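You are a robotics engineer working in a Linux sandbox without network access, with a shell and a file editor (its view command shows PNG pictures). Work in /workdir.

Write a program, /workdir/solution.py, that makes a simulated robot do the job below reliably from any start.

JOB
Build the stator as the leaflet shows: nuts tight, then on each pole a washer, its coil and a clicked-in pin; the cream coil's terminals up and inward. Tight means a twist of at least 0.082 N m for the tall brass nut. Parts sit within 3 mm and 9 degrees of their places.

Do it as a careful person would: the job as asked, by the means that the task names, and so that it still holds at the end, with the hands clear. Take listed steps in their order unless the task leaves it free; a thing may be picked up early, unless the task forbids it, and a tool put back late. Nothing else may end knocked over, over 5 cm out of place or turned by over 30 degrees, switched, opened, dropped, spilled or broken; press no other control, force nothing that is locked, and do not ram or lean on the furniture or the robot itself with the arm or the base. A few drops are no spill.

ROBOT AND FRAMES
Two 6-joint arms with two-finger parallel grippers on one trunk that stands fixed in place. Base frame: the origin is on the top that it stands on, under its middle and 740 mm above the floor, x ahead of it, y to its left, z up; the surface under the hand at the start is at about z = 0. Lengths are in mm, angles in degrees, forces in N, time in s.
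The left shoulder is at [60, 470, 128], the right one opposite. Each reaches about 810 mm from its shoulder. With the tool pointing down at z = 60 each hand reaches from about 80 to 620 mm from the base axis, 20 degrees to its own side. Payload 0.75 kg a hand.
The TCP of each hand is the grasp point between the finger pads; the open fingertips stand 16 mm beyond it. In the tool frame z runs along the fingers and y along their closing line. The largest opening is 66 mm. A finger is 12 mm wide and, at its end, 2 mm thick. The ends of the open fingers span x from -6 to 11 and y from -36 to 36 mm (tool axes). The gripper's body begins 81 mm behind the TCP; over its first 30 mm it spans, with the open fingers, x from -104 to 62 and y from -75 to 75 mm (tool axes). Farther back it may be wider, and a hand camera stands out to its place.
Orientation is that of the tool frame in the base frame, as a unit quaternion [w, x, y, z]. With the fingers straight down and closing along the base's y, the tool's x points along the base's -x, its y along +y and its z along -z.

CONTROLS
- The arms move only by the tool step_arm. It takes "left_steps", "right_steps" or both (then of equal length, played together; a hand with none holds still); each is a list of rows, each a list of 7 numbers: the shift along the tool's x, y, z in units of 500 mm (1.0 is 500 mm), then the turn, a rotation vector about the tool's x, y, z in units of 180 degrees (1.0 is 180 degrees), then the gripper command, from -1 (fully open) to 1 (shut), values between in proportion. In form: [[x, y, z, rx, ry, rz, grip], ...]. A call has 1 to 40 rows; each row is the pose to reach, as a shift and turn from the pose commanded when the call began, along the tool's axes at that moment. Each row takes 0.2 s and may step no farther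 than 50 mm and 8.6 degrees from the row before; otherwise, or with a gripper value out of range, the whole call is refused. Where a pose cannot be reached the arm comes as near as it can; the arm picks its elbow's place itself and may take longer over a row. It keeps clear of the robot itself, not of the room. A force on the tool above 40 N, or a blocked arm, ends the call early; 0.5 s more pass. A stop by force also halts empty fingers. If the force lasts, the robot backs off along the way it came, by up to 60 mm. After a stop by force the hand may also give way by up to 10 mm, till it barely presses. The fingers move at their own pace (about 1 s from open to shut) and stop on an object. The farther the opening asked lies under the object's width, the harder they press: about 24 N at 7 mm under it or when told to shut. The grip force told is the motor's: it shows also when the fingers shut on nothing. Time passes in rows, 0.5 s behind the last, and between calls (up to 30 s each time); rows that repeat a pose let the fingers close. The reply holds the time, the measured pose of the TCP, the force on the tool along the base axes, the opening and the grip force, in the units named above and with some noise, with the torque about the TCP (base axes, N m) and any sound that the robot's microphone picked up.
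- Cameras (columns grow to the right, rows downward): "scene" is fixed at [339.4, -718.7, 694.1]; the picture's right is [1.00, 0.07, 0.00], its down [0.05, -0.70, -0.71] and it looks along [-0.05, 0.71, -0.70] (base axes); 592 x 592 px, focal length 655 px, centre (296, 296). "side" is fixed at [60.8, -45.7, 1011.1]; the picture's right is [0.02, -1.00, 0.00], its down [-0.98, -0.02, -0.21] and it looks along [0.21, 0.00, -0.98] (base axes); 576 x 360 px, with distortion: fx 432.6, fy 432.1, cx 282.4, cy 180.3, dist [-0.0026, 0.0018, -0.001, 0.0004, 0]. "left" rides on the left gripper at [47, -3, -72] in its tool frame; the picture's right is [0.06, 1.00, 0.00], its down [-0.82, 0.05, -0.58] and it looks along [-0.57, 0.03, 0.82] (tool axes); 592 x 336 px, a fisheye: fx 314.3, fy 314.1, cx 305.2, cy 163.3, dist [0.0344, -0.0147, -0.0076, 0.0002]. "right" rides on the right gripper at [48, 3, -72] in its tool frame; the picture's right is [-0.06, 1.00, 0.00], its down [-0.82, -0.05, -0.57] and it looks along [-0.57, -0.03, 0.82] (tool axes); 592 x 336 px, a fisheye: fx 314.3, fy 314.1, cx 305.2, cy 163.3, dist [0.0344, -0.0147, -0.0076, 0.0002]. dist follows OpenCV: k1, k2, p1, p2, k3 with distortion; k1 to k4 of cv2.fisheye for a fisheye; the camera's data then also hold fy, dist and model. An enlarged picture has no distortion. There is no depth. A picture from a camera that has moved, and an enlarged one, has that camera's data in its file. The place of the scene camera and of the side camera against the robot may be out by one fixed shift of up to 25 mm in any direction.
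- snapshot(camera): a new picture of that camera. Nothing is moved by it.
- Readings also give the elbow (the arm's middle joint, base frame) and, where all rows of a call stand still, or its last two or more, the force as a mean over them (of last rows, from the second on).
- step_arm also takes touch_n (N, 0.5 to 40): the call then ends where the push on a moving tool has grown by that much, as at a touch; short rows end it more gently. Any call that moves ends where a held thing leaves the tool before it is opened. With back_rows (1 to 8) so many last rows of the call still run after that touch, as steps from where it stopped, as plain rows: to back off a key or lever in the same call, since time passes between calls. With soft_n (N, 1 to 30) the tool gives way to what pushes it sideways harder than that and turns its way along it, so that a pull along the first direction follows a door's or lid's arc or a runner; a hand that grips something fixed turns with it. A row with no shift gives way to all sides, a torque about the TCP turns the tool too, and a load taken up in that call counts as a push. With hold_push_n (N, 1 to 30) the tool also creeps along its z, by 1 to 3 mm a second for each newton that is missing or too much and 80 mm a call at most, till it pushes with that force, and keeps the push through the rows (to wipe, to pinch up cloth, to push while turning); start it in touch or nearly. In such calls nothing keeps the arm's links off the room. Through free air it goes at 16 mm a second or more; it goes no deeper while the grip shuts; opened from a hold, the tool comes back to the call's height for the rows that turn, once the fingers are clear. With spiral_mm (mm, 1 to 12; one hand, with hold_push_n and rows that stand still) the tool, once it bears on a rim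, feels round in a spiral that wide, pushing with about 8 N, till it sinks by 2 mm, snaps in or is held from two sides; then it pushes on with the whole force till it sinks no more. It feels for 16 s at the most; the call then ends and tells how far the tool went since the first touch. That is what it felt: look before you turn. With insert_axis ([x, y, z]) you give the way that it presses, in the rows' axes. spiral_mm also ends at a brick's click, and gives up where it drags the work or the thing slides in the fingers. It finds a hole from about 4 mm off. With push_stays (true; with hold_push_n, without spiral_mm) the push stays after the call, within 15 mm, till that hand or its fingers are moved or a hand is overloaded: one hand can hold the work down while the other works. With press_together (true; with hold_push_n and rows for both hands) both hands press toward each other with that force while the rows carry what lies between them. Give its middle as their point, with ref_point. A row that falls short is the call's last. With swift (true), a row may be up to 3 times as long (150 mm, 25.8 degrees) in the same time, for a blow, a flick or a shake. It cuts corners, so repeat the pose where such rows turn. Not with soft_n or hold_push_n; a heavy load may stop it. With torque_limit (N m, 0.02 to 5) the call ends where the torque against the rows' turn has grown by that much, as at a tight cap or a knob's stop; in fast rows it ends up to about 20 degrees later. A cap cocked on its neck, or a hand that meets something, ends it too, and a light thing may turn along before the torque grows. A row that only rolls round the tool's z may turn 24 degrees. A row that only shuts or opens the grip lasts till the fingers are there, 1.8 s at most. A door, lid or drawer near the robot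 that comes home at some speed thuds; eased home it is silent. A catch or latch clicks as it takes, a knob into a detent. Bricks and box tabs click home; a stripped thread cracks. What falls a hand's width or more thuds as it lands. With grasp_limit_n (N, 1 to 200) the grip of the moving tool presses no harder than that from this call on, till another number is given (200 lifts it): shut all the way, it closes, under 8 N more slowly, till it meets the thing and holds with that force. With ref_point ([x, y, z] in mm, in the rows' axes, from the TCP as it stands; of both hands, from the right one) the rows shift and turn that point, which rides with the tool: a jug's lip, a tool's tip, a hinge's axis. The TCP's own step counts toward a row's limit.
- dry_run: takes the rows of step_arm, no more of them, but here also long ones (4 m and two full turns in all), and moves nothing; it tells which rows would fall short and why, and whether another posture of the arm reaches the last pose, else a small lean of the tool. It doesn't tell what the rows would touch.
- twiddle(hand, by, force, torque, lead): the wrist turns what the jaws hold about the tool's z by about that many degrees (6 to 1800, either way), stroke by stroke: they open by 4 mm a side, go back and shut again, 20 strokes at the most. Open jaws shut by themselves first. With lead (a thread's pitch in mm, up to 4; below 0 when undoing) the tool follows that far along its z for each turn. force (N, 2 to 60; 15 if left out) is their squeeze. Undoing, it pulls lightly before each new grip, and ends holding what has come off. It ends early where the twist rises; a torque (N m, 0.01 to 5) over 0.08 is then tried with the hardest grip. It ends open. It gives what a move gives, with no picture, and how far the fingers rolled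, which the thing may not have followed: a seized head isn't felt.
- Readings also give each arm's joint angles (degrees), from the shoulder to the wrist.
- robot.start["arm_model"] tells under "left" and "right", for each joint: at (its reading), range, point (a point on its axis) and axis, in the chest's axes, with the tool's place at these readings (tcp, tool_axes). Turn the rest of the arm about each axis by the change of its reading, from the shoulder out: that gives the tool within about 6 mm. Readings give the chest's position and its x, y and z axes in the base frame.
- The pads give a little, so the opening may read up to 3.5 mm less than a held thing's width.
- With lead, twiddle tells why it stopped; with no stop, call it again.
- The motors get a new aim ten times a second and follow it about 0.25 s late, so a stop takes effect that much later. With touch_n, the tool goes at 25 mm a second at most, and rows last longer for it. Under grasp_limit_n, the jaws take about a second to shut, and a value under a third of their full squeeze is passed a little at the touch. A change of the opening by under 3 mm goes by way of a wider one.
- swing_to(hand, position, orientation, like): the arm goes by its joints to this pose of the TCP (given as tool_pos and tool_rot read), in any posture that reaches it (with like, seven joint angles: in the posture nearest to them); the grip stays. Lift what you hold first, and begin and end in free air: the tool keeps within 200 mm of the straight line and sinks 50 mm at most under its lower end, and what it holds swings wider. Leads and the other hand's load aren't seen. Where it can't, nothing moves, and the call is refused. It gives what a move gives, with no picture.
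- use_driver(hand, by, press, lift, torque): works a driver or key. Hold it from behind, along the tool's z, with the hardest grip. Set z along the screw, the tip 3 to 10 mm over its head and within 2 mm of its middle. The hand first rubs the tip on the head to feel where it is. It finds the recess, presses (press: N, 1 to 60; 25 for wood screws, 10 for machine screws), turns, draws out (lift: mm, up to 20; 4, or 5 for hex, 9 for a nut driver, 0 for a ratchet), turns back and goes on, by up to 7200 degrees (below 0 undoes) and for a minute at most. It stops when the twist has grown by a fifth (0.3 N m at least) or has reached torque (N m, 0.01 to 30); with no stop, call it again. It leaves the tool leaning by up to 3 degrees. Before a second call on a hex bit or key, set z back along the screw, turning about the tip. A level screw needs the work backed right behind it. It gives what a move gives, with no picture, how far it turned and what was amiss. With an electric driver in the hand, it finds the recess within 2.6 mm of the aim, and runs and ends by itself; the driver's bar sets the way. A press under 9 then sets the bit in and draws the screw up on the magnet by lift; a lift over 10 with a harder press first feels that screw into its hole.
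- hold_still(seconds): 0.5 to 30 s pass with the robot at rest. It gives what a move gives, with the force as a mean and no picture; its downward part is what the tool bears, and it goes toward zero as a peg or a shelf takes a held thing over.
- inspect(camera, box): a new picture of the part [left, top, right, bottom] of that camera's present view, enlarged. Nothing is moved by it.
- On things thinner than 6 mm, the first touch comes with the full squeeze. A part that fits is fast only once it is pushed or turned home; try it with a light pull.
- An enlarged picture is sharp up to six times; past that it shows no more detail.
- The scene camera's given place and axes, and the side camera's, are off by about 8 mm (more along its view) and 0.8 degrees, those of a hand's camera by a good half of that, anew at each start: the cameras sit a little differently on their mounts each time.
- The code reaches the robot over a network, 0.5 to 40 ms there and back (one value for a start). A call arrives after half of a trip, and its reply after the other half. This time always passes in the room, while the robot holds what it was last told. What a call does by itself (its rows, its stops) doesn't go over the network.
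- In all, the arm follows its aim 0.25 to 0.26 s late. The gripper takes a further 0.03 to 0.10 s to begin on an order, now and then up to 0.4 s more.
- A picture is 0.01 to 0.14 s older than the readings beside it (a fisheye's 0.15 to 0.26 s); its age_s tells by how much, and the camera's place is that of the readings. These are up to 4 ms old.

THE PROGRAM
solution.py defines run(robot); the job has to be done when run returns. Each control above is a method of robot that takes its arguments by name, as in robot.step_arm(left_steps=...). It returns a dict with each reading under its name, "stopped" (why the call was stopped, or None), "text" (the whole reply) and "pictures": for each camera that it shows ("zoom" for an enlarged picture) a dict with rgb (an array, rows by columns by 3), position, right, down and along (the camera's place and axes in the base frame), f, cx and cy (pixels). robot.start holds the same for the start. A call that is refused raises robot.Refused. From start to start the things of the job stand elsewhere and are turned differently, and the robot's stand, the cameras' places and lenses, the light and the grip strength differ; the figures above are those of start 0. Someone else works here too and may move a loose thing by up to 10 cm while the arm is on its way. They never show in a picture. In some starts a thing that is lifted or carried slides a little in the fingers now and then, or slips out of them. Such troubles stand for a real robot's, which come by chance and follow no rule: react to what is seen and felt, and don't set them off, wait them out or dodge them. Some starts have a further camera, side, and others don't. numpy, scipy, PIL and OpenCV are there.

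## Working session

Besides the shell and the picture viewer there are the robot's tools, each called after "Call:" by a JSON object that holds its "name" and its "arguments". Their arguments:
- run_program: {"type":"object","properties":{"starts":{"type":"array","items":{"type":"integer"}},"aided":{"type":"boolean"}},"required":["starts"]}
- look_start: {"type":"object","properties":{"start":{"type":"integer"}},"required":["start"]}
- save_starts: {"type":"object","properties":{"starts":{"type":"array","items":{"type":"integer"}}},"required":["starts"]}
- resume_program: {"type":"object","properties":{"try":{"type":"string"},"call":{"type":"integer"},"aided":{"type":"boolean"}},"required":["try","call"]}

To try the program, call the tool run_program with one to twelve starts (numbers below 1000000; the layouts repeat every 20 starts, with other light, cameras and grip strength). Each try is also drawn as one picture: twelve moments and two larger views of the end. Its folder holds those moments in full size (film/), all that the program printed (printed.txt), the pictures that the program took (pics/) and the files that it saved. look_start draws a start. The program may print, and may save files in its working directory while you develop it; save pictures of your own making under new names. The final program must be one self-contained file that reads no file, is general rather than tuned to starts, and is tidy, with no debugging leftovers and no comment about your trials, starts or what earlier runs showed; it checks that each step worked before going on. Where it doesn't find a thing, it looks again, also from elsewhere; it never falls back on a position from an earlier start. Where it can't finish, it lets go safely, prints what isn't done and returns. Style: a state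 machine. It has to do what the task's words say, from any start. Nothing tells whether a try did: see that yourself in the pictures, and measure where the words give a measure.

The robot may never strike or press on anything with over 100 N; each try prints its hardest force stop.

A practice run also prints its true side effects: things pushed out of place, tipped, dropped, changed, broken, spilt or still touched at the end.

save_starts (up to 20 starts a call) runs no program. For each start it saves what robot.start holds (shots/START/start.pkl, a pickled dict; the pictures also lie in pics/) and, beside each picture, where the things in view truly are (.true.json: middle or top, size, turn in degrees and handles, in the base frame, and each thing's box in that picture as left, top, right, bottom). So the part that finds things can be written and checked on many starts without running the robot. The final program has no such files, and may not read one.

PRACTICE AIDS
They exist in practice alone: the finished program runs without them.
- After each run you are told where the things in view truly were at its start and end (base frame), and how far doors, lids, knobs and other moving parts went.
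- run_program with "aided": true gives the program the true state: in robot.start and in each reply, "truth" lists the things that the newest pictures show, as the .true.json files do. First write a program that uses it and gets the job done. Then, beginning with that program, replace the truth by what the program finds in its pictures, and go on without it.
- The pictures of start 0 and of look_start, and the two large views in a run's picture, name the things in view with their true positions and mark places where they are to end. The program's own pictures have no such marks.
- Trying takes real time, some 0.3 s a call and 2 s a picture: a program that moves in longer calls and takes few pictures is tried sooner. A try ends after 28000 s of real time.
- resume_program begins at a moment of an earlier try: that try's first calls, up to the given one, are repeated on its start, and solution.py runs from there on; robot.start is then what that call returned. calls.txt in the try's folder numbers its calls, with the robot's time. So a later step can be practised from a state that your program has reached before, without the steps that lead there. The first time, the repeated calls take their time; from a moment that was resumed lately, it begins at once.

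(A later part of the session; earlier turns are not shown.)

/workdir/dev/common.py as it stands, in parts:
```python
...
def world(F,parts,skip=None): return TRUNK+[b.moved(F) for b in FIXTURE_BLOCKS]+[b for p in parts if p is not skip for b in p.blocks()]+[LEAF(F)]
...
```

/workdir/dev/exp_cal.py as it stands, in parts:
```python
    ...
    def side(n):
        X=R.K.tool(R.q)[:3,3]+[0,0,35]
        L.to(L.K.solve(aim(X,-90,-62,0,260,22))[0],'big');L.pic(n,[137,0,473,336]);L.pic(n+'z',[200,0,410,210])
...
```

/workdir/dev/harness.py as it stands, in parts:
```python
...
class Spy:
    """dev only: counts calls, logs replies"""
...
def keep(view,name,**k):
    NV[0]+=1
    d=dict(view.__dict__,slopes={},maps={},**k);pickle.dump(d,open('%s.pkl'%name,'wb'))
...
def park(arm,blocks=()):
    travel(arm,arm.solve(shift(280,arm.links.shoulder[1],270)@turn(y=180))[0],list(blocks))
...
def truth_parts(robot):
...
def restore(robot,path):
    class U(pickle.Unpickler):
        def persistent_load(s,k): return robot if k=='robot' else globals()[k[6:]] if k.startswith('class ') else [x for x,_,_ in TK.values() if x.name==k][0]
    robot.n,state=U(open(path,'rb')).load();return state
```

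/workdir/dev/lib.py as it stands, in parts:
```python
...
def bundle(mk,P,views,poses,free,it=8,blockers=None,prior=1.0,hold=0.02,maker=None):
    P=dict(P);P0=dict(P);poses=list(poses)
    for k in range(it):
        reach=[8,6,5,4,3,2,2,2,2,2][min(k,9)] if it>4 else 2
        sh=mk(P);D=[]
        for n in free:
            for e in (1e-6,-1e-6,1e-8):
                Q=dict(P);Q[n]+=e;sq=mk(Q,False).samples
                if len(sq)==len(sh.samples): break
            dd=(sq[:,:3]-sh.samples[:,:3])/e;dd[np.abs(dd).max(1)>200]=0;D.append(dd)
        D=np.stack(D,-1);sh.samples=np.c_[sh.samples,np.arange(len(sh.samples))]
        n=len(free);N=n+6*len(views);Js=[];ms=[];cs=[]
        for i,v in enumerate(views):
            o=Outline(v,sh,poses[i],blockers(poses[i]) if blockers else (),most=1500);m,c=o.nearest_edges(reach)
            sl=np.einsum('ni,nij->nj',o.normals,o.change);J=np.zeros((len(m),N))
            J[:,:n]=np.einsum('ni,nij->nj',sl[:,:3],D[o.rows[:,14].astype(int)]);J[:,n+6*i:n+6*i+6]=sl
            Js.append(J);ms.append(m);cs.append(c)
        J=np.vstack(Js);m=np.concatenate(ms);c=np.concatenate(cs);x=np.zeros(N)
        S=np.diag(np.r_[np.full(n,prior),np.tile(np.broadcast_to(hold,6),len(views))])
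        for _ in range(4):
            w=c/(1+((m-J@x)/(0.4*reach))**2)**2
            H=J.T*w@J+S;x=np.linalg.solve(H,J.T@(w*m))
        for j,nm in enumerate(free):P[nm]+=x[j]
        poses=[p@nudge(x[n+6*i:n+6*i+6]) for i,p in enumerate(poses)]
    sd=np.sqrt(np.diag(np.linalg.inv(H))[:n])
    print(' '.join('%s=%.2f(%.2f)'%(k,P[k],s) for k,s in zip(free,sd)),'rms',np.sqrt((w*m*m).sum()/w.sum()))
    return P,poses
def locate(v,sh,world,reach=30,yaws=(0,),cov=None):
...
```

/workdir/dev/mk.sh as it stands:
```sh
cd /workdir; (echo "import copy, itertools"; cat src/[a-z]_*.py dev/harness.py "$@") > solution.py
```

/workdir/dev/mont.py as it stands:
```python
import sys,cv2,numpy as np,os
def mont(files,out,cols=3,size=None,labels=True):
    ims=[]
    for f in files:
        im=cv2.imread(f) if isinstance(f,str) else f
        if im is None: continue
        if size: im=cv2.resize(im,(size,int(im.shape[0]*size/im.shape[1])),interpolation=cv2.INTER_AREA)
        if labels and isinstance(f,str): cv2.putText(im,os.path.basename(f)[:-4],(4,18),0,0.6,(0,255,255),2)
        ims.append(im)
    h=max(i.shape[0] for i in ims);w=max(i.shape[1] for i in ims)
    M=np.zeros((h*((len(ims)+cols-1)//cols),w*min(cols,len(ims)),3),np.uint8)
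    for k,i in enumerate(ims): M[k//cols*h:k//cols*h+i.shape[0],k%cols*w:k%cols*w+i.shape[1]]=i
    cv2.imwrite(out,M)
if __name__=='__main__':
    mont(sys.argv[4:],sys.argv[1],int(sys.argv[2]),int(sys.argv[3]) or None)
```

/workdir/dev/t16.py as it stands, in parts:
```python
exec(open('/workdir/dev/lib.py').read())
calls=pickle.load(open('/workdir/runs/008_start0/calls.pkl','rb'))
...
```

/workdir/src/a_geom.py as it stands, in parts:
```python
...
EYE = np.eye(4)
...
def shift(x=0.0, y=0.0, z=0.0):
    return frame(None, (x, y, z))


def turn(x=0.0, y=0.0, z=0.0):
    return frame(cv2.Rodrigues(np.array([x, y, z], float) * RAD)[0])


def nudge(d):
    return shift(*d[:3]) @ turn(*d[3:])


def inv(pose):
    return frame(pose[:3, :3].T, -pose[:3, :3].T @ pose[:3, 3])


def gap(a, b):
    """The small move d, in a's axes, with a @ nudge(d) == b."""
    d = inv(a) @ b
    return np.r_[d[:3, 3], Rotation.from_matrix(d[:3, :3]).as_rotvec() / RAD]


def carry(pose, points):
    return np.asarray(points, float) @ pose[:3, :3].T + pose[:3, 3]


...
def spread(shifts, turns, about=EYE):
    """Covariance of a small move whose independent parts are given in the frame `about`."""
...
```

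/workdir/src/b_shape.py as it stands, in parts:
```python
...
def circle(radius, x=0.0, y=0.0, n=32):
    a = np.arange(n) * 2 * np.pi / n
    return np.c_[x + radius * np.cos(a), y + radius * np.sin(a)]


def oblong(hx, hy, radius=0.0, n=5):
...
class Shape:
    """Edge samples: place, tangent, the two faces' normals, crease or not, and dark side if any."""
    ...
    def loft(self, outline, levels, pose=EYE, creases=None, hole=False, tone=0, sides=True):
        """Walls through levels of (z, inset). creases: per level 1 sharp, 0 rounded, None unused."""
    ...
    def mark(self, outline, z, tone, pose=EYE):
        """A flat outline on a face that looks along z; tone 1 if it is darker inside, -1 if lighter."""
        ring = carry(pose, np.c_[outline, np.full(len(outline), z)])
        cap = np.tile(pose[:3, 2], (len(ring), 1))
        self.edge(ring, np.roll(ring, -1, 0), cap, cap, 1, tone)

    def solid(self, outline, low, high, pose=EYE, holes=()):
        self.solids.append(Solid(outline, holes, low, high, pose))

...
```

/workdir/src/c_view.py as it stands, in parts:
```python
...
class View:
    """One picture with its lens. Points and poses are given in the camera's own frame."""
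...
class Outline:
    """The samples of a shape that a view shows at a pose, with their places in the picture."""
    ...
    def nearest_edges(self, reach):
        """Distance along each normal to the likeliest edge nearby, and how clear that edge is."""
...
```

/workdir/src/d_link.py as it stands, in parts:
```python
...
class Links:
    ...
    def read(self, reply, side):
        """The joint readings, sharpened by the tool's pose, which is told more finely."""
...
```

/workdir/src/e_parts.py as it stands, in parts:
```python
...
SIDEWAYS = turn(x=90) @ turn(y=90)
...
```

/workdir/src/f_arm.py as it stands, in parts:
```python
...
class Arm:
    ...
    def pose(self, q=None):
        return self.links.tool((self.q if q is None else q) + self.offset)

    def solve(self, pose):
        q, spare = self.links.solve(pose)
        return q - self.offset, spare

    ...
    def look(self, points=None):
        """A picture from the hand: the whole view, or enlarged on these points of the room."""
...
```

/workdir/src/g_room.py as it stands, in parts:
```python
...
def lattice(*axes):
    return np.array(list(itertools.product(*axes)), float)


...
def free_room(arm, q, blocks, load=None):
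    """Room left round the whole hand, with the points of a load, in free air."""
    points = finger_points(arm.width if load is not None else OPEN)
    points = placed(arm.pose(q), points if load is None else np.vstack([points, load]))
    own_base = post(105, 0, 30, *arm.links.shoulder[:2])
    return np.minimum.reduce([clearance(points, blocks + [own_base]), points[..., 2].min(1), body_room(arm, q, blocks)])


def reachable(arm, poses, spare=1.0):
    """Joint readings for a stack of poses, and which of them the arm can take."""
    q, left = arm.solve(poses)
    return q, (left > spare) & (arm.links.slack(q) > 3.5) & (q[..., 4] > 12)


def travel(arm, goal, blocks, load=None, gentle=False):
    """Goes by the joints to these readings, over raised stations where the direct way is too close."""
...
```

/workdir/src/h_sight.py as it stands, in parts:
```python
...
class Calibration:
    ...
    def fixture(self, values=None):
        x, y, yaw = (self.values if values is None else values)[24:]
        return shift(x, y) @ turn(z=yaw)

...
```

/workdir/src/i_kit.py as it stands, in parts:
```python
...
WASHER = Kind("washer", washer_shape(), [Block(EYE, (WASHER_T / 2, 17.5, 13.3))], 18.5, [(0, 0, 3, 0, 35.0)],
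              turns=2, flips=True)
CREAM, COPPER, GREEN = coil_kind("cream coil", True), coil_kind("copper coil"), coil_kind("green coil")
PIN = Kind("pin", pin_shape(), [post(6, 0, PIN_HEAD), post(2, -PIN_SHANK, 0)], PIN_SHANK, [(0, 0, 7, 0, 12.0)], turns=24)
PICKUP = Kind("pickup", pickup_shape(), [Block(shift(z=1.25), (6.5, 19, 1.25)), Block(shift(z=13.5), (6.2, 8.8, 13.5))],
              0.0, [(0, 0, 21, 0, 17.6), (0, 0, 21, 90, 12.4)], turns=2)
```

View /tmp/m.png

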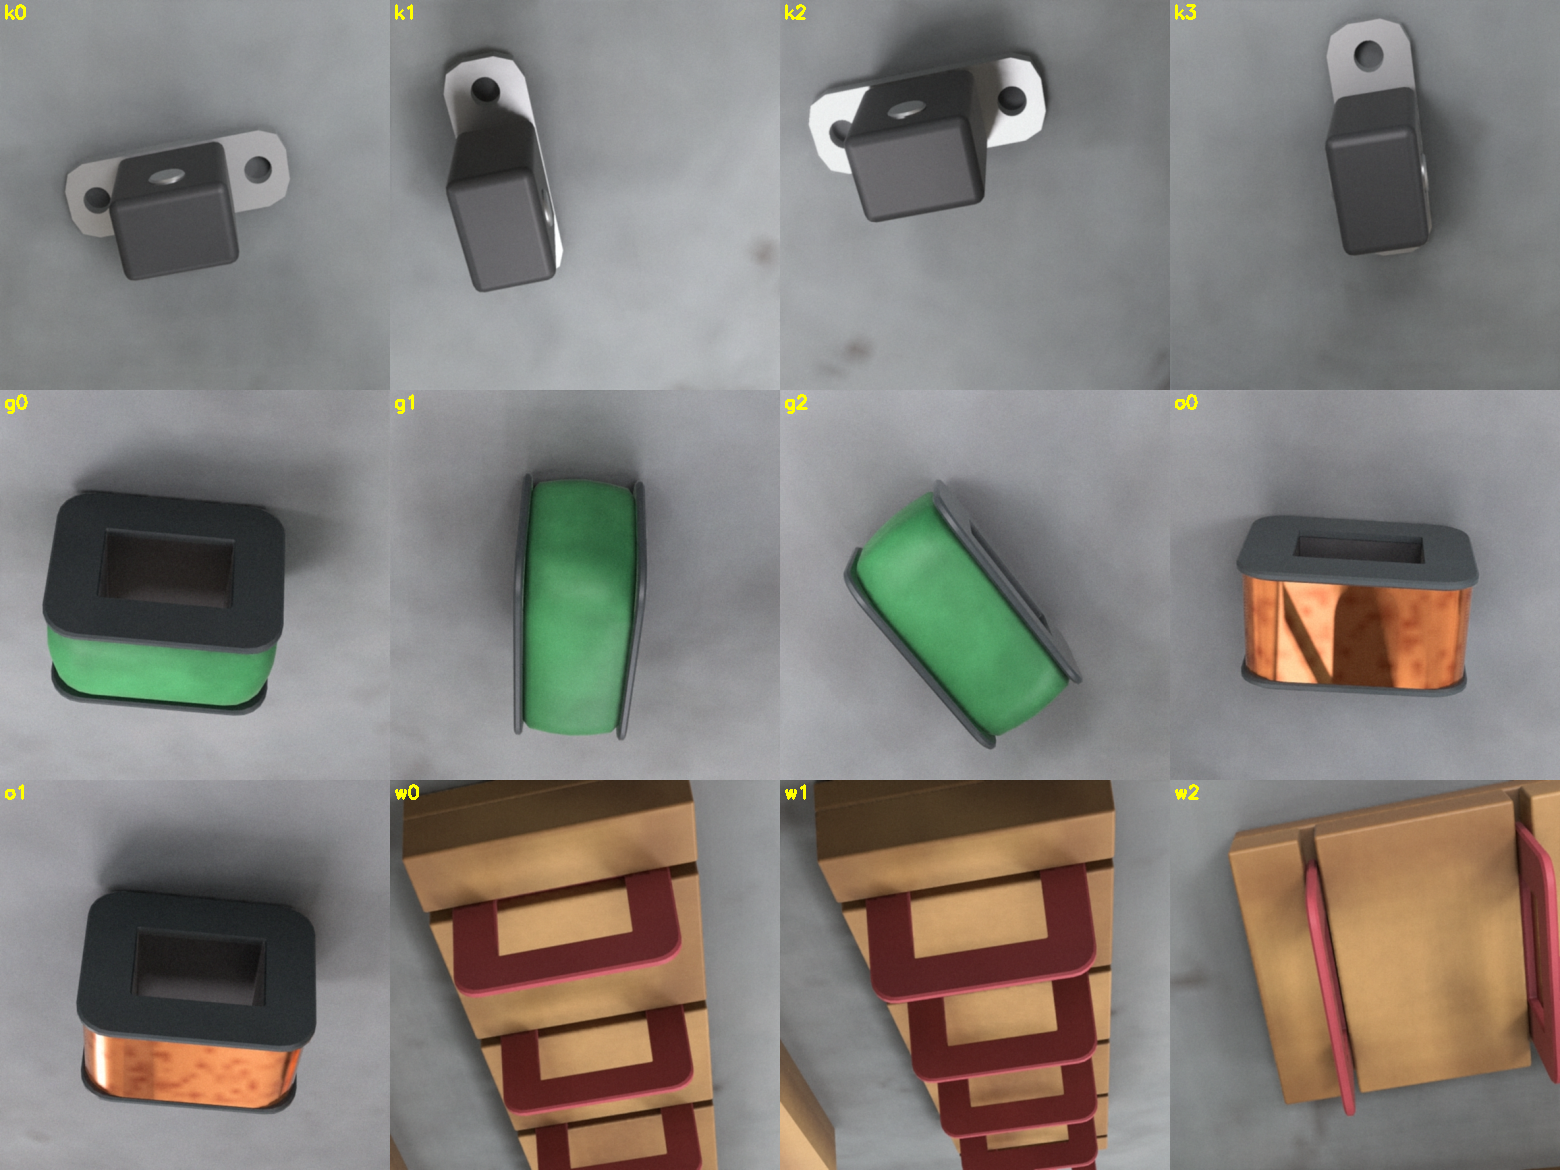

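```bash
cd /workdir; cat > dev/exp_m.py <<'E'
def run(robot):
    robot=Spy(robot)
    arms,cal=restore(robot,'/workdir/runs/010_start0/cal.ck')[:2];parts=truth_parts(robot);F=cal.fixture()
    print([a.side for a in arms],F[:3,3])
    W=world(F,parts)
    jobs={'right':[(CREAM,0),(WASHER,0),(PIN,0),(PICKUP,0)],'left':[(COPPER,0),(GREEN,0),(CREAM,0),(PIN,1)]}
    for A in arms:
        for K,i in jobs[A.side]:
            p=[p for p in parts if p.kind is K][i];T=[];print(K.name,p.pose[:3,3])
            for yaw,tilt in ((0,0),(0,-35),(0,20),(45,-20),(90,0),(90,-35),(135,-20),(180,0),(180,-35),(180,20),(270,-10)):
                T.append(p.pose@turn(z=yaw)@turn(y=180+tilt)@shift(0,0,-42))
            q,ok=reachable(A,np.array(T),5);ok&=free_room(A,q,W)>6
            if K is PIN: ok&=np.isin(np.arange(11),(0,1,5,8))
            for k in np.flatnonzero(ok)[np.argsort(q[ok,5])]:
                try: travel(A,q[k],W)
                except Stuck as e: print(e);continue
                c=carry(p.pose,K.corners);v=A.look(np.vstack([c+d for d in lattice((-4,4),(-4,4),[0])]))
                keep(v,'m_%s_%s%d'%(K.name.split()[0],A.side[0],k),guess=p.pose)
        park(A,W)
E
sh dev/mk.sh dev/common.py dev/exp_m.py; sed -n 25,36p runs/010_start0/calls.txt | cut -c1-150; cat runs/010_start0/printed.txt | head
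```

```text
25 68.6 s inspect
26 72.2 s step_arm
27 72.3 s inspect
28 76.7 s step_arm
29 76.7 s inspect
30 81.8 s step_arm
31 85.5 s step_arm
32 85.6 s inspect
33 88.5 s step_arm
34 89.6 s step_arm
35 90.3 s step_arm
36 91.7 s step_arm
[347.59 -50.49  -0.22]
CHECKPOINT cal call 30
core 0.9824042582942349 [ 3.5  -0.06  0.59  0.15  0.12 -0.53]
down t88.5 #33 [-0.29  1.   -0.28 -0.22 -0.16  0.1 ] F [-0.6  0.7  1. ] w 33.8 g 0.1 
0.8022615900966528 2
settled t90.3 #35 [-0.24  0.26 -0.49 -0.04 -0.15  0.13] F [ 0.5 -0.1 -1.2] w 33.8 g 0.0 
shut t91.7 #36 [-0.4   0.56 -0.65 -0.11 -0.2   0.14] F [-1.8 -0.2 -0.4] w 18.7 g 24.3 
up t94.4 #37 [-0.94  0.73  5.23 -0.62 -0.49  0.23] F [ 1.8 -0.9 -5.6] w 18.7 g 24.0 
held 0.9477752005499479 [-0.24  0.03  0.28 -0.45 -0.26  0.1 ] [([423.0, 155.0, 30.0], -114.0, 1, [23.0, 37.0])]
hold t99.3 #39 [431.65 192.42  43.51] F [ 1.9 -1.8 -5.3] w 18.7 g 23.8 
```

Call:
{"name": "resume_program", "arguments": {"try": "010_start0", "call": 30, "aided": true}}

```text
start 0: the program crashed; ended at 82 s after 0 calls; force stops 0; side effects: none; picture: runs/019_start0/film.png
truly, at the start (base frame, mm): five-pole core middle [424.0, 154.0, 6.0], turned -114.0 degrees; red pole washer middle [288.0, -194.0, 19.0], turned -86.0 degrees; cream source coil middle [180.0, -41.0, 18.0], turned -53.0 degrees; red pole washer middle [290.0, -226.0, 19.0], turned -86.0 degrees; copper lighting coil middle [218.0, 130.0, 15.0], turned 35.0 degrees; red pole washer middle [292.0, -258.0, 19.0], turned -86.0 degrees; green charging coil middle [245.0, 286.0, 15.0], turned 74.0 degrees; red pole washer middle [295.0, -290.0, 19.0], turned -86.0 degrees; green charging coil middle [463.0, 28.0, 15.0], turned 13.0 degrees; red pole washer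 middle [297.0, -322.0, 19.0], turned -86.0 degrees; copper lighting coil middle [211.0, 29.0, 15.0], turned -79.0 degrees; black pickup middle [78.0, -301.0, 14.0], turned 126.0 degrees; tall brass nut middle [462.0, -31.0, 6.0], turned 74.0 degrees; tall brass nut middle [395.0, -393.0, 6.0], turned 136.0 degrees; yellow locking pin middle [259.0, -71.0, 11.0], turned -61.0 degrees; yellow locking pin middle [272.0, 55.0, 11.0], turned 102.0 degrees
truly, at the end (base frame, mm): five-pole core middle [424.0, 154.0, 6.0], turned -114.0 degrees; red pole washer middle [288.0, -194.0, 19.0], turned -86.0 degrees; cream source coil middle [180.0, -41.0, 18.0], turned -53.0 degrees; red pole washer middle [290.0, -226.0, 19.0], turned -86.0 degrees; copper lighting coil middle [218.0, 130.0, 15.0], turned 35.0 degrees; red pole washer middle [292.0, -258.0, 19.0], turned -86.0 degrees; green charging coil middle [245.0, 286.0, 15.0], turned 74.0 degrees; red pole washer middle [295.0, -290.0, 19.0], turned -86.0 degrees; green charging coil middle [463.0, 28.0, 15.0], turned 13.0 degrees; red pole washer middle [297.0, -322.0, 19.0], turned -86.0 degrees; copper lighting coil middle [211.0, 29.0, 15.0], turned -79.0 degrees; black pickup middle [78.0, -301.0, 14.0], turned 126.0 degrees; tall brass nut middle [462.0, -31.0, 6.0], turned 74.0 degrees; tall brass nut middle [395.0, -393.0, 6.0], turned 136.0 degrees; yellow locking pin middle [259.0, -71.0, 11.0], turned -61.0 degrees; yellow locking pin middle [272.0, 55.0, 11.0], turned 102.0 degrees
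['right', 'left'] [347.59 -50.49   0.  ]
cream coil [180.  -41.   14.5]
Traceback (most recent call last):
  File "solution.py", line 1227, in run
    try: travel(A,q[k],W)
         ~~~~~~^^^^^^^^^^
  File "solution.py", line 935, in travel
    if not arm.follow(best[1]):
           ~~~~~~~~~~^^^^^^^^^
  File "solution.py", line 729, in follow
    orders = [self.rest_order(q, force) + self.lead(way) for q, way in zip(path, ways)]
              ~~~~~~~~~~~~~~~^^^^^^^^^^
  File "solution.py", line 674, in rest_order
    load = np.cross(carry(pose, PAD) - places, force) + np.cross(carry(pose, self.balance) - places, UP * self.weight)
                                                                             ^^^^^^^^^^^^
AttributeError: 'Arm' object has no attribute 'balance'
```

```bash
cd /workdir; sed -i "s|    arms,cal=restore.*|    arms=[Arm(robot,s) for s in ('right','left')];cal=calibrate(robot,arms);parts=truth_parts(robot);F=cal.fixture();checkpoint(robot,'cal',(arms,cal,parts))|" dev/exp_m.py; sh dev/mk.sh dev/common.py dev/exp_m.py
```

```text
(no output)
```

Call:
{"name": "run_program", "arguments": {"starts": [0], "aided": true}}

```text
start 0: the program ran to its end; ended at 364 s after 167 calls; force stops 0; side effects: none; picture: runs/020_start0/film.png
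truly, at the start (base frame, mm): five-pole core middle [424.0, 154.0, 6.0], turned -114.0 degrees; red pole washer middle [288.0, -194.0, 19.0], turned -86.0 degrees; cream source coil middle [180.0, -41.0, 18.0], turned -53.0 degrees; red pole washer middle [290.0, -226.0, 19.0], turned -86.0 degrees; copper lighting coil middle [218.0, 130.0, 15.0], turned 35.0 degrees; red pole washer middle [292.0, -258.0, 19.0], turned -86.0 degrees; green charging coil middle [245.0, 286.0, 15.0], turned 74.0 degrees; red pole washer middle [295.0, -290.0, 19.0], turned -86.0 degrees; green charging coil middle [463.0, 28.0, 15.0], turned 13.0 degrees; red pole washer middle [297.0, -322.0, 19.0], turned -86.0 degrees; copper lighting coil middle [211.0, 29.0, 15.0], turned -79.0 degrees; black pickup middle [78.0, -301.0, 14.0], turned 126.0 degrees; tall brass nut middle [462.0, -31.0, 6.0], turned 74.0 degrees; tall brass nut middle [395.0, -393.0, 6.0], turned 136.0 degrees; yellow locking pin middle [259.0, -71.0, 11.0], turned -61.0 degrees; yellow locking pin middle [272.0, 55.0, 11.0], turned 102.0 degrees
truly, at the end (base frame, mm): five-pole core middle [424.0, 154.0, 6.0], turned -114.0 degrees; red pole washer middle [288.0, -194.0, 19.0], turned -86.0 degrees; cream source coil middle [180.0, -41.0, 18.0], turned -53.0 degrees; red pole washer middle [290.0, -226.0, 19.0], turned -86.0 degrees; copper lighting coil middle [218.0, 130.0, 15.0], turned 35.0 degrees; red pole washer middle [292.0, -258.0, 19.0], turned -86.0 degrees; green charging coil middle [245.0, 286.0, 15.0], turned 74.0 degrees; red pole washer middle [295.0, -290.0, 19.0], turned -86.0 degrees; green charging coil middle [463.0, 28.0, 15.0], turned 13.0 degrees; red pole washer middle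 [297.0, -322.0, 19.0], turned -86.0 degrees; copper lighting coil middle [211.0, 29.0, 15.0], turned -79.0 degrees; black pickup middle [78.0, -301.0, 14.0], turned 126.0 degrees; tall brass nut middle [462.0, -31.0, 6.0], turned 74.0 degrees; tall brass nut middle [395.0, -393.0, 6.0], turned 136.0 degrees; yellow locking pin middle [259.0, -71.0, 11.0], turned -61.0 degrees; yellow locking pin middle [272.0, 55.0, 11.0], turned 102.0 degrees
[346.7  -50.2   -0.16]
CHECKPOINT cal call 30
['right', 'left'] [346.7 -50.2   0. ]
cream coil [180.  -41.   14.5]
washer [ 288.  -194.    18.5]
pin [259.  -71.   11.2]
pickup [  78. -301.    0.]
copper coil [218.  130.   14.9]
green coil [245.  286.   14.9]
cream coil [180.  -41.   14.5]
pin [272.   55.   11.2]
```

```bash
cd /workdir; ls runs/020_start0/m_* | sed 's/.*m_//;s/.pkl//' | tr '\n' ' '; cat > dev/lib2.py <<'E'
import itertools,copy,pickle,glob,os,sys,time
for f in sorted(glob.glob('/workdir/src/[a-z]_*.py')): exec(open(f).read())
sys.path.insert(0,'/workdir/dev')
from mont import mont
np.set_printoptions(precision=2,suppress=True,linewidth=200)
def load(f):
    v=View.__new__(View);v.__dict__.update(pickle.load(open(f if f.endswith('.pkl') else f+'.pkl','rb')));v.name=os.path.basename(f).replace('.pkl','');return v
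def draw(v,items,txt='',im=None,most=700):
    im=v.rgb[:,:,::-1].copy() if im is None else im;back=inv(v.pose)
    for it in items:
        o=Outline(v,it[0],back@it[1],[(a,back@b) for a,b in (it[2] if len(it)>2 else ())],most=most)
        if len(o.rows)<1: continue
        m,c=o.nearest_edges(2)
        for p,ok in zip(o.pixels,(np.abs(m)<1.2)&(c>0.2)): cv2.circle(im,tuple((p*8).astype(int)),6,(0,255,0) if ok else (0,0,255),-1,cv2.LINE_AA,3)
    cv2.putText(im,txt,(4,22),0,0.7,(0,255,255),2)
    return im
def bundle(mk,P,views,world,free,reaches=(7,6,5,4,3,3,2,2),own=(.5,.5,.35,.2,.2,.3),blockers=(),zfree=1e-3,starts=None):
    """shared world pose, small own moves"""
    P=dict(P);n=len(free);d=np.zeros((len(views),6)) if starts is None else np.array([gap(world,s) for s in starts])
    for reach in reaches:
        sh=mk(P);D=[]
        for nm in free:
            for e in (1e-6,-1e-6,1e-8):
                Q=dict(P);Q[nm]+=e;sq=mk(Q,False).samples
                if len(sq)==len(sh.samples): break
            dd=(sq[:,:3]-sh.samples[:,:3])/e;dd[np.abs(dd).max(1)>200]=0;D.append(dd)
        D=np.stack(D,-1);sh.samples=np.c_[sh.samples,np.arange(len(sh.samples))]
        N=n+6+6*len(views);Js=[];ms=[];cs=[]
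        for i,v in enumerate(views):
            b=inv(v.pose);o=Outline(v,sh,b@world@nudge(d[i]),[(s,b@p) for s,p in blockers],most=1500);m,c=o.nearest_edges(reach)
            sl=np.einsum('ni,nij->nj',o.normals,o.change);J=np.zeros((len(m),N))
            J[:,:n]=np.einsum('ni,nij->nj',sl[:,:3],D[o.rows[:,14].astype(int)]);J[:,n:n+6]=sl;J[:,n+6+6*i:n+12+6*i]=sl
            Js.append(J);ms.append(m);cs.append(c)
        J=np.vstack(Js);m=np.concatenate(ms);c=np.concatenate(cs);x=np.zeros(N)
        S=np.r_[np.full(n,2.),[.1,.1,zfree,1e4,1e4,.1],np.tile(8/np.array(own)**2,len(views))];x0=np.r_[np.zeros(n+6),-d.ravel()]
        for _ in range(4):
            w=c/(1+((m-J@x)/(0.4*reach))**2)**2
            H=J.T*w@J+np.diag(S);x=np.linalg.solve(H,J.T@(w*m)+S*x0)
        for j,nm in enumerate(free):P[nm]+=x[j]
        world=world@nudge(x[n:n+6]);d+=x[n+6:].reshape(-1,6)
    sd=np.sqrt(np.diag(np.linalg.inv(H))[:n])
    print(' '.join('%s=%.2f(%.2f)'%(k,P[k],s) for k,s in zip(free,sd)),'rms %.2f'%np.sqrt((w*m*m).sum()/w.sum()),'in %.2f'%(np.abs(m-J@x)<1.2).mean(),'at',world[:3,3],'own',d.std(0))
    return P,world,[world@nudge(k) for k in d]
E
cat > dev/u1.py <<'E'
exec(open('/workdir/dev/lib2.py').read())
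def m_coil(P,solids=True):
    s=Shape(0.8);o=oblong(P['hy'],P['hz'],P['r'],6);b=oblong(P['by'],P['bz']);t=P['t'];e=P['e'];h=P['hx']
    for tab,R in ((False,EYE),('th' in P,turn(z=180))):
        oo=o
        if tab: oo=np.insert(o,7,[[P['ta'],P['hz']+.05],[P['tb'],P['th']],[-P['tb'],P['th']],[-P['ta'],P['hz']+.05]],axis=0)
        s.loft(oo,[(h-t,e),(h-t+e,0),(h-e,0),(h,e)],R@SIDEWAYS,creases=[0,0,0,0],sides=False)
        s.mark(b,h,1,R@SIDEWAYS)
        if solids:s.solid(oo,h-t,h,R@SIDEWAYS,[b])
    w=oblong(P['wy'],P['wz'],P['wr'],6);a=h-t
    s.loft(w,[(a*x,P['b']*abs(x)**2.5) for x in (-1,-.8,-.45,0,.45,.8,1)],SIDEWAYS,creases=[1,0,0,0,0,0,1])
    if solids:s.solid(oblong(P['wy']-P['b']*.3,P['wz']-P['b']*.3,P['wr'],6),-a,a,SIDEWAYS,[b])
    return s
if __name__=='__main__':
  for K in (COPPER,GREEN,CREAM):
    nm=K.name.split()[0];V=[load(f) for f in sorted(glob.glob(f'runs/020_start0/m_{nm}_*.pkl'))]
    P=dict(hy=18.7,hz=14.7,r=5.5,by=10.7,bz=7.2,hx=9.6,t=1.4,e=0.4,wy=18,wz=14,wr=6,b=1.0*(K is not COPPER)+.01)
    if K is CREAM:P.update(ta=11.8,tb=8,th=21.5,hy=18.5,hz=14.5)
    sh=m_coil(P);fits=[locate(v,sh,[v.guess],spread((1.5,1.5,.5),(.5,.5,1.5))) for v in V]
    W=V[0].guess@nudge(np.median([gap(V[0].guess,f.pose) for f in fits],0)*[1,1,0,0,0,1])
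    P,W,T=bundle(m_coil,P,V,W,list(P),starts=[f.pose for f in fits]);P,W,T=bundle(m_coil,P,V,W,list(P),(3,3,2,2),starts=T)
    sh=m_coil(P);pickle.dump((P,W,T),open(f'/tmp/{nm}.pk','wb'))
    fits=[locate(v,sh,[W],spread((2,2,2),(2,2,2))) for v in V]
    for v,f in zip(V,fits): print(v.name,'%.2f'%f.quality,gap(W,f.pose))
    mont([draw(v,[(sh,t)],v.name) for v,t in list(zip(V,T))[:12]],f'pics/{nm}.png',4,420)
E
python3 dev/u1.py
```

```text
copper_l0 copper_l1 copper_l10 copper_l2 copper_l3 copper_l4 copper_l6 copper_l7 copper_l8 copper_l9 l0 l1 l10 l3 l4 l5 l7 l9 r0 r1 r10 r2 r3 r4 r5 r6 r7 r8 r9 green_l0 green_l1 green_l10 green_l2 green_l3 green_l4 green_l5 green_l6 green_l7 green_l8 green_l9 pickup_r0 pickup_r10 pickup_r2 pickup_r4 pickup_r6 pickup_r7 pickup_r8 pin_l0 pin_l5 pin_l8 pin_r0 pin_r5 washer_r0 washer_r1 washer_r10 washer_r2 washer_r3 washer_r4 washer_r5 washer_r6 washer_r7 washer_r8 washer_r9 hy=18.49(0.02) hz=14.79(0.03) r=5.81(0.04) by=10.52(0.02) bz=6.88(0.03) hx=9.48(0.01) t=1.32(0.01) e=0.43(0.02) wy=17.93(0.02) wz=14.21(0.03) wr=7.32(0.06) b=-0.10(0.02) rms 0.30 in 0.83 at [217.23 130.34  14.93] own [0.28 0.27 0.16 0.03 0.1  0.06]
hy=18.49(0.02) hz=14.79(0.03) r=5.81(0.04) by=10.52(0.02) bz=6.88(0.03) hx=9.48(0.01) t=1.32(0.01) e=0.43(0.02) wy=17.93(0.02) wz=14.21(0.03) wr=7.32(0.06) b=-0.10(0.02) rms 0.30 in 0.83 at [217.22 130.34  14.93] own [0.28 0.27 0.16 0.03 0.11 0.06]
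m_copper_l0 0.84 [ 0.19 -0.1   0.05  0.06  0.01 -0.03]
m_copper_l1 0.59 [-0.1   0.28 -0.31  0.18  0.06  0.03]
m_copper_l10 0.96 [0.01 0.19 0.02 0.08 0.02 0.09]
m_copper_l2 0.95 [ 0.32 -0.27  0.14  0.63  0.43  0.05]
m_copper_l3 0.81 [ 0.27 -0.09  0.16  0.12  0.13  0.15]
m_copper_l4 0.88 [-0.29  0.33  0.   -0.19  0.    0.04]
m_copper_l6 0.77 [ 0.1  -0.32  0.16 -0.09 -0.   -0.05]
m_copper_l7 0.87 [-0.66  0.15 -0.39  0.08  0.05 -0.03]
m_copper_l8 0.75 [ 0.32 -0.44  0.22 -0.17 -0.12 -0.11]
m_copper_l9 0.97 [-0.13  0.47 -0.43  0.33 -0.45  0.02]
hy=18.44(0.02) hz=14.70(0.03) r=5.71(0.04) by=10.50(0.02) bz=6.94(0.03) hx=9.50(0.01) t=1.38(0.01) e=0.41(0.03) wy=18.61(0.02) wz=15.16(0.05) wr=7.89(0.10) b=1.24(0.04) rms 0.30 in 0.82 at [244.3  285.73  15.15] own [0.17 0.15 0.1  0.01 0.1  0.03]
hy=18.44(0.02) hz=14.71(0.02) r=5.71(0.04) by=10.50(0.02) bz=6.95(0.03) hx=9.50(0.01) t=1.38(0.01) e=0.41(0.03) wy=18.61(0.02) wz=15.18(0.05) wr=7.88(0.10) b=1.25(0.04) rms 0.30 in 0.83 at [244.3  285.72  15.14] own [0.16 0.15 0.1  0.01 0.1  0.03]
m_green_l0 0.75 [-0.06  0.07  0.    0.01 -0.21 -0.04]
m_green_l1 0.65 [-0.07  0.29  0.    0.02  0.14  0.05]
m_green_l10 0.93 [-0.12  0.1  -0.13 -0.19  0.06  0.01]
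m_green_l2 0.93 [ 0.27 -0.24 -0.07 -0.08  0.39  0.03]
m_green_l3 0.73 [ 0.18 -0.1   0.17  0.16 -0.2   0.04]
m_green_l4 0.95 [-0.07 -0.16 -0.23 -0.65  0.05  0.02]
m_green_l5 0.90 [ 0.12  0.1   0.16 -1.01  0.02 -0.1 ]
m_green_l6 0.83 [-0.01 -0.06  0.19  0.14  0.29 -0.08]
m_green_l7 0.81 [-0.23  0.09 -0.05 -0.03  0.07  0.06]
m_green_l8 0.75 [ 0.24 -0.19  0.06 -0.01 -0.22  0.07]
m_green_l9 0.93 [-0.18  0.16 -0.11 -0.07 -0.17 -0.01]
hy=17.95(0.02) hz=14.39(0.02) r=5.67(0.04) by=10.50(0.01) bz=6.96(0.02) hx=9.39(0.01) t=1.37(0.01) e=0.31(0.02) wy=18.76(0.02) wz=14.82(0.03) wr=7.49(0.07) b=0.98(0.02) ta=11.62(0.02) tb=7.97(0.03) th=21.57(0.03) rms 0.40 in 0.69 at [179.47 -41.7   14.41] own [0.48 0.51 0.2  0.01 0.07 0.09]
hy=17.96(0.02) hz=14.39(0.02) r=5.66(0.04) by=10.50(0.01) bz=6.99(0.02) hx=9.38(0.01) t=1.37(0.01) e=0.30(0.02) wy=18.76(0.02) wz=14.87(0.04) wr=7.52(0.08) b=0.98(0.02) ta=11.62(0.02) tb=7.97(0.03) th=21.57(0.03) rms 0.39 in 0.70 at [179.47 -41.7   14.38] own [0.48 0.5  0.19 0.01 0.07 0.09]
m_cream_l0 0.75 [ 0.7  -1.05 -0.19 -0.05  0.02  0.17]
m_cream_l1 0.63 [-0.39  0.03 -0.48  0.03  0.27  0.34]
m_cream_l10 0.77 [ 0.14 -1.62 -0.33 -0.26  0.34  0.06]
m_cream_l3 0.72 [ 0.19 -0.66  0.45 -0.14  0.3  -0.14]
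m_cream_l4 0.81 [ 0.29 -0.04 -0.28 -0.33  0.13  0.21]
m_cream_l5 0.75 [0.78 0.18 1.46 0.27 0.2  0.13]
m_cream_l7 0.70 [-0.02 -0.36 -0.01 -0.13 -0.19  0.05]
m_cream_l9 0.83 [-0.08  0.62 -0.69  0.17  0.19  0.14]
m_cream_r0 0.69 [-0.2   0.3  -0.37 -0.05 -0.14 -0.01]
m_cream_r1 0.69 [-0.89 -0.04  0.12 -0.08 -0.15 -0.2 ]
m_cream_r10 0.73 [-0.85 -0.13 -0.2  -0.18  0.38 -0.32]
m_cream_r2 0.84 [ 0.29 -0.38 -0.71 -0.01  0.3  -0.18]
m_cream_r3 0.75 [-0.3   0.04  0.13 -0.03  0.04 -0.29]
m_cream_r4 0.82 [ 0.05  0.45 -0.59  1.12  0.04 -0.15]
m_cream_r5 0.71 [-0.36 -0.45  0.44 -0.77 -0.07 -0.21]
m_cream_r6 0.71 [ 0.19  1.15 -0.78  0.55  0.44 -0.48]
m_cream_r7 0.67 [-0.35  0.7  -0.09  0.23 -0.43 -0.22]
m_cream_r8 0.51 [ 0.28  0.5   0.06  0.12  1.13 -0.2 ]
m_cream_r9 0.78 [-1.11  0.97 -0.92 -0.14  0.08 -0.12]
```

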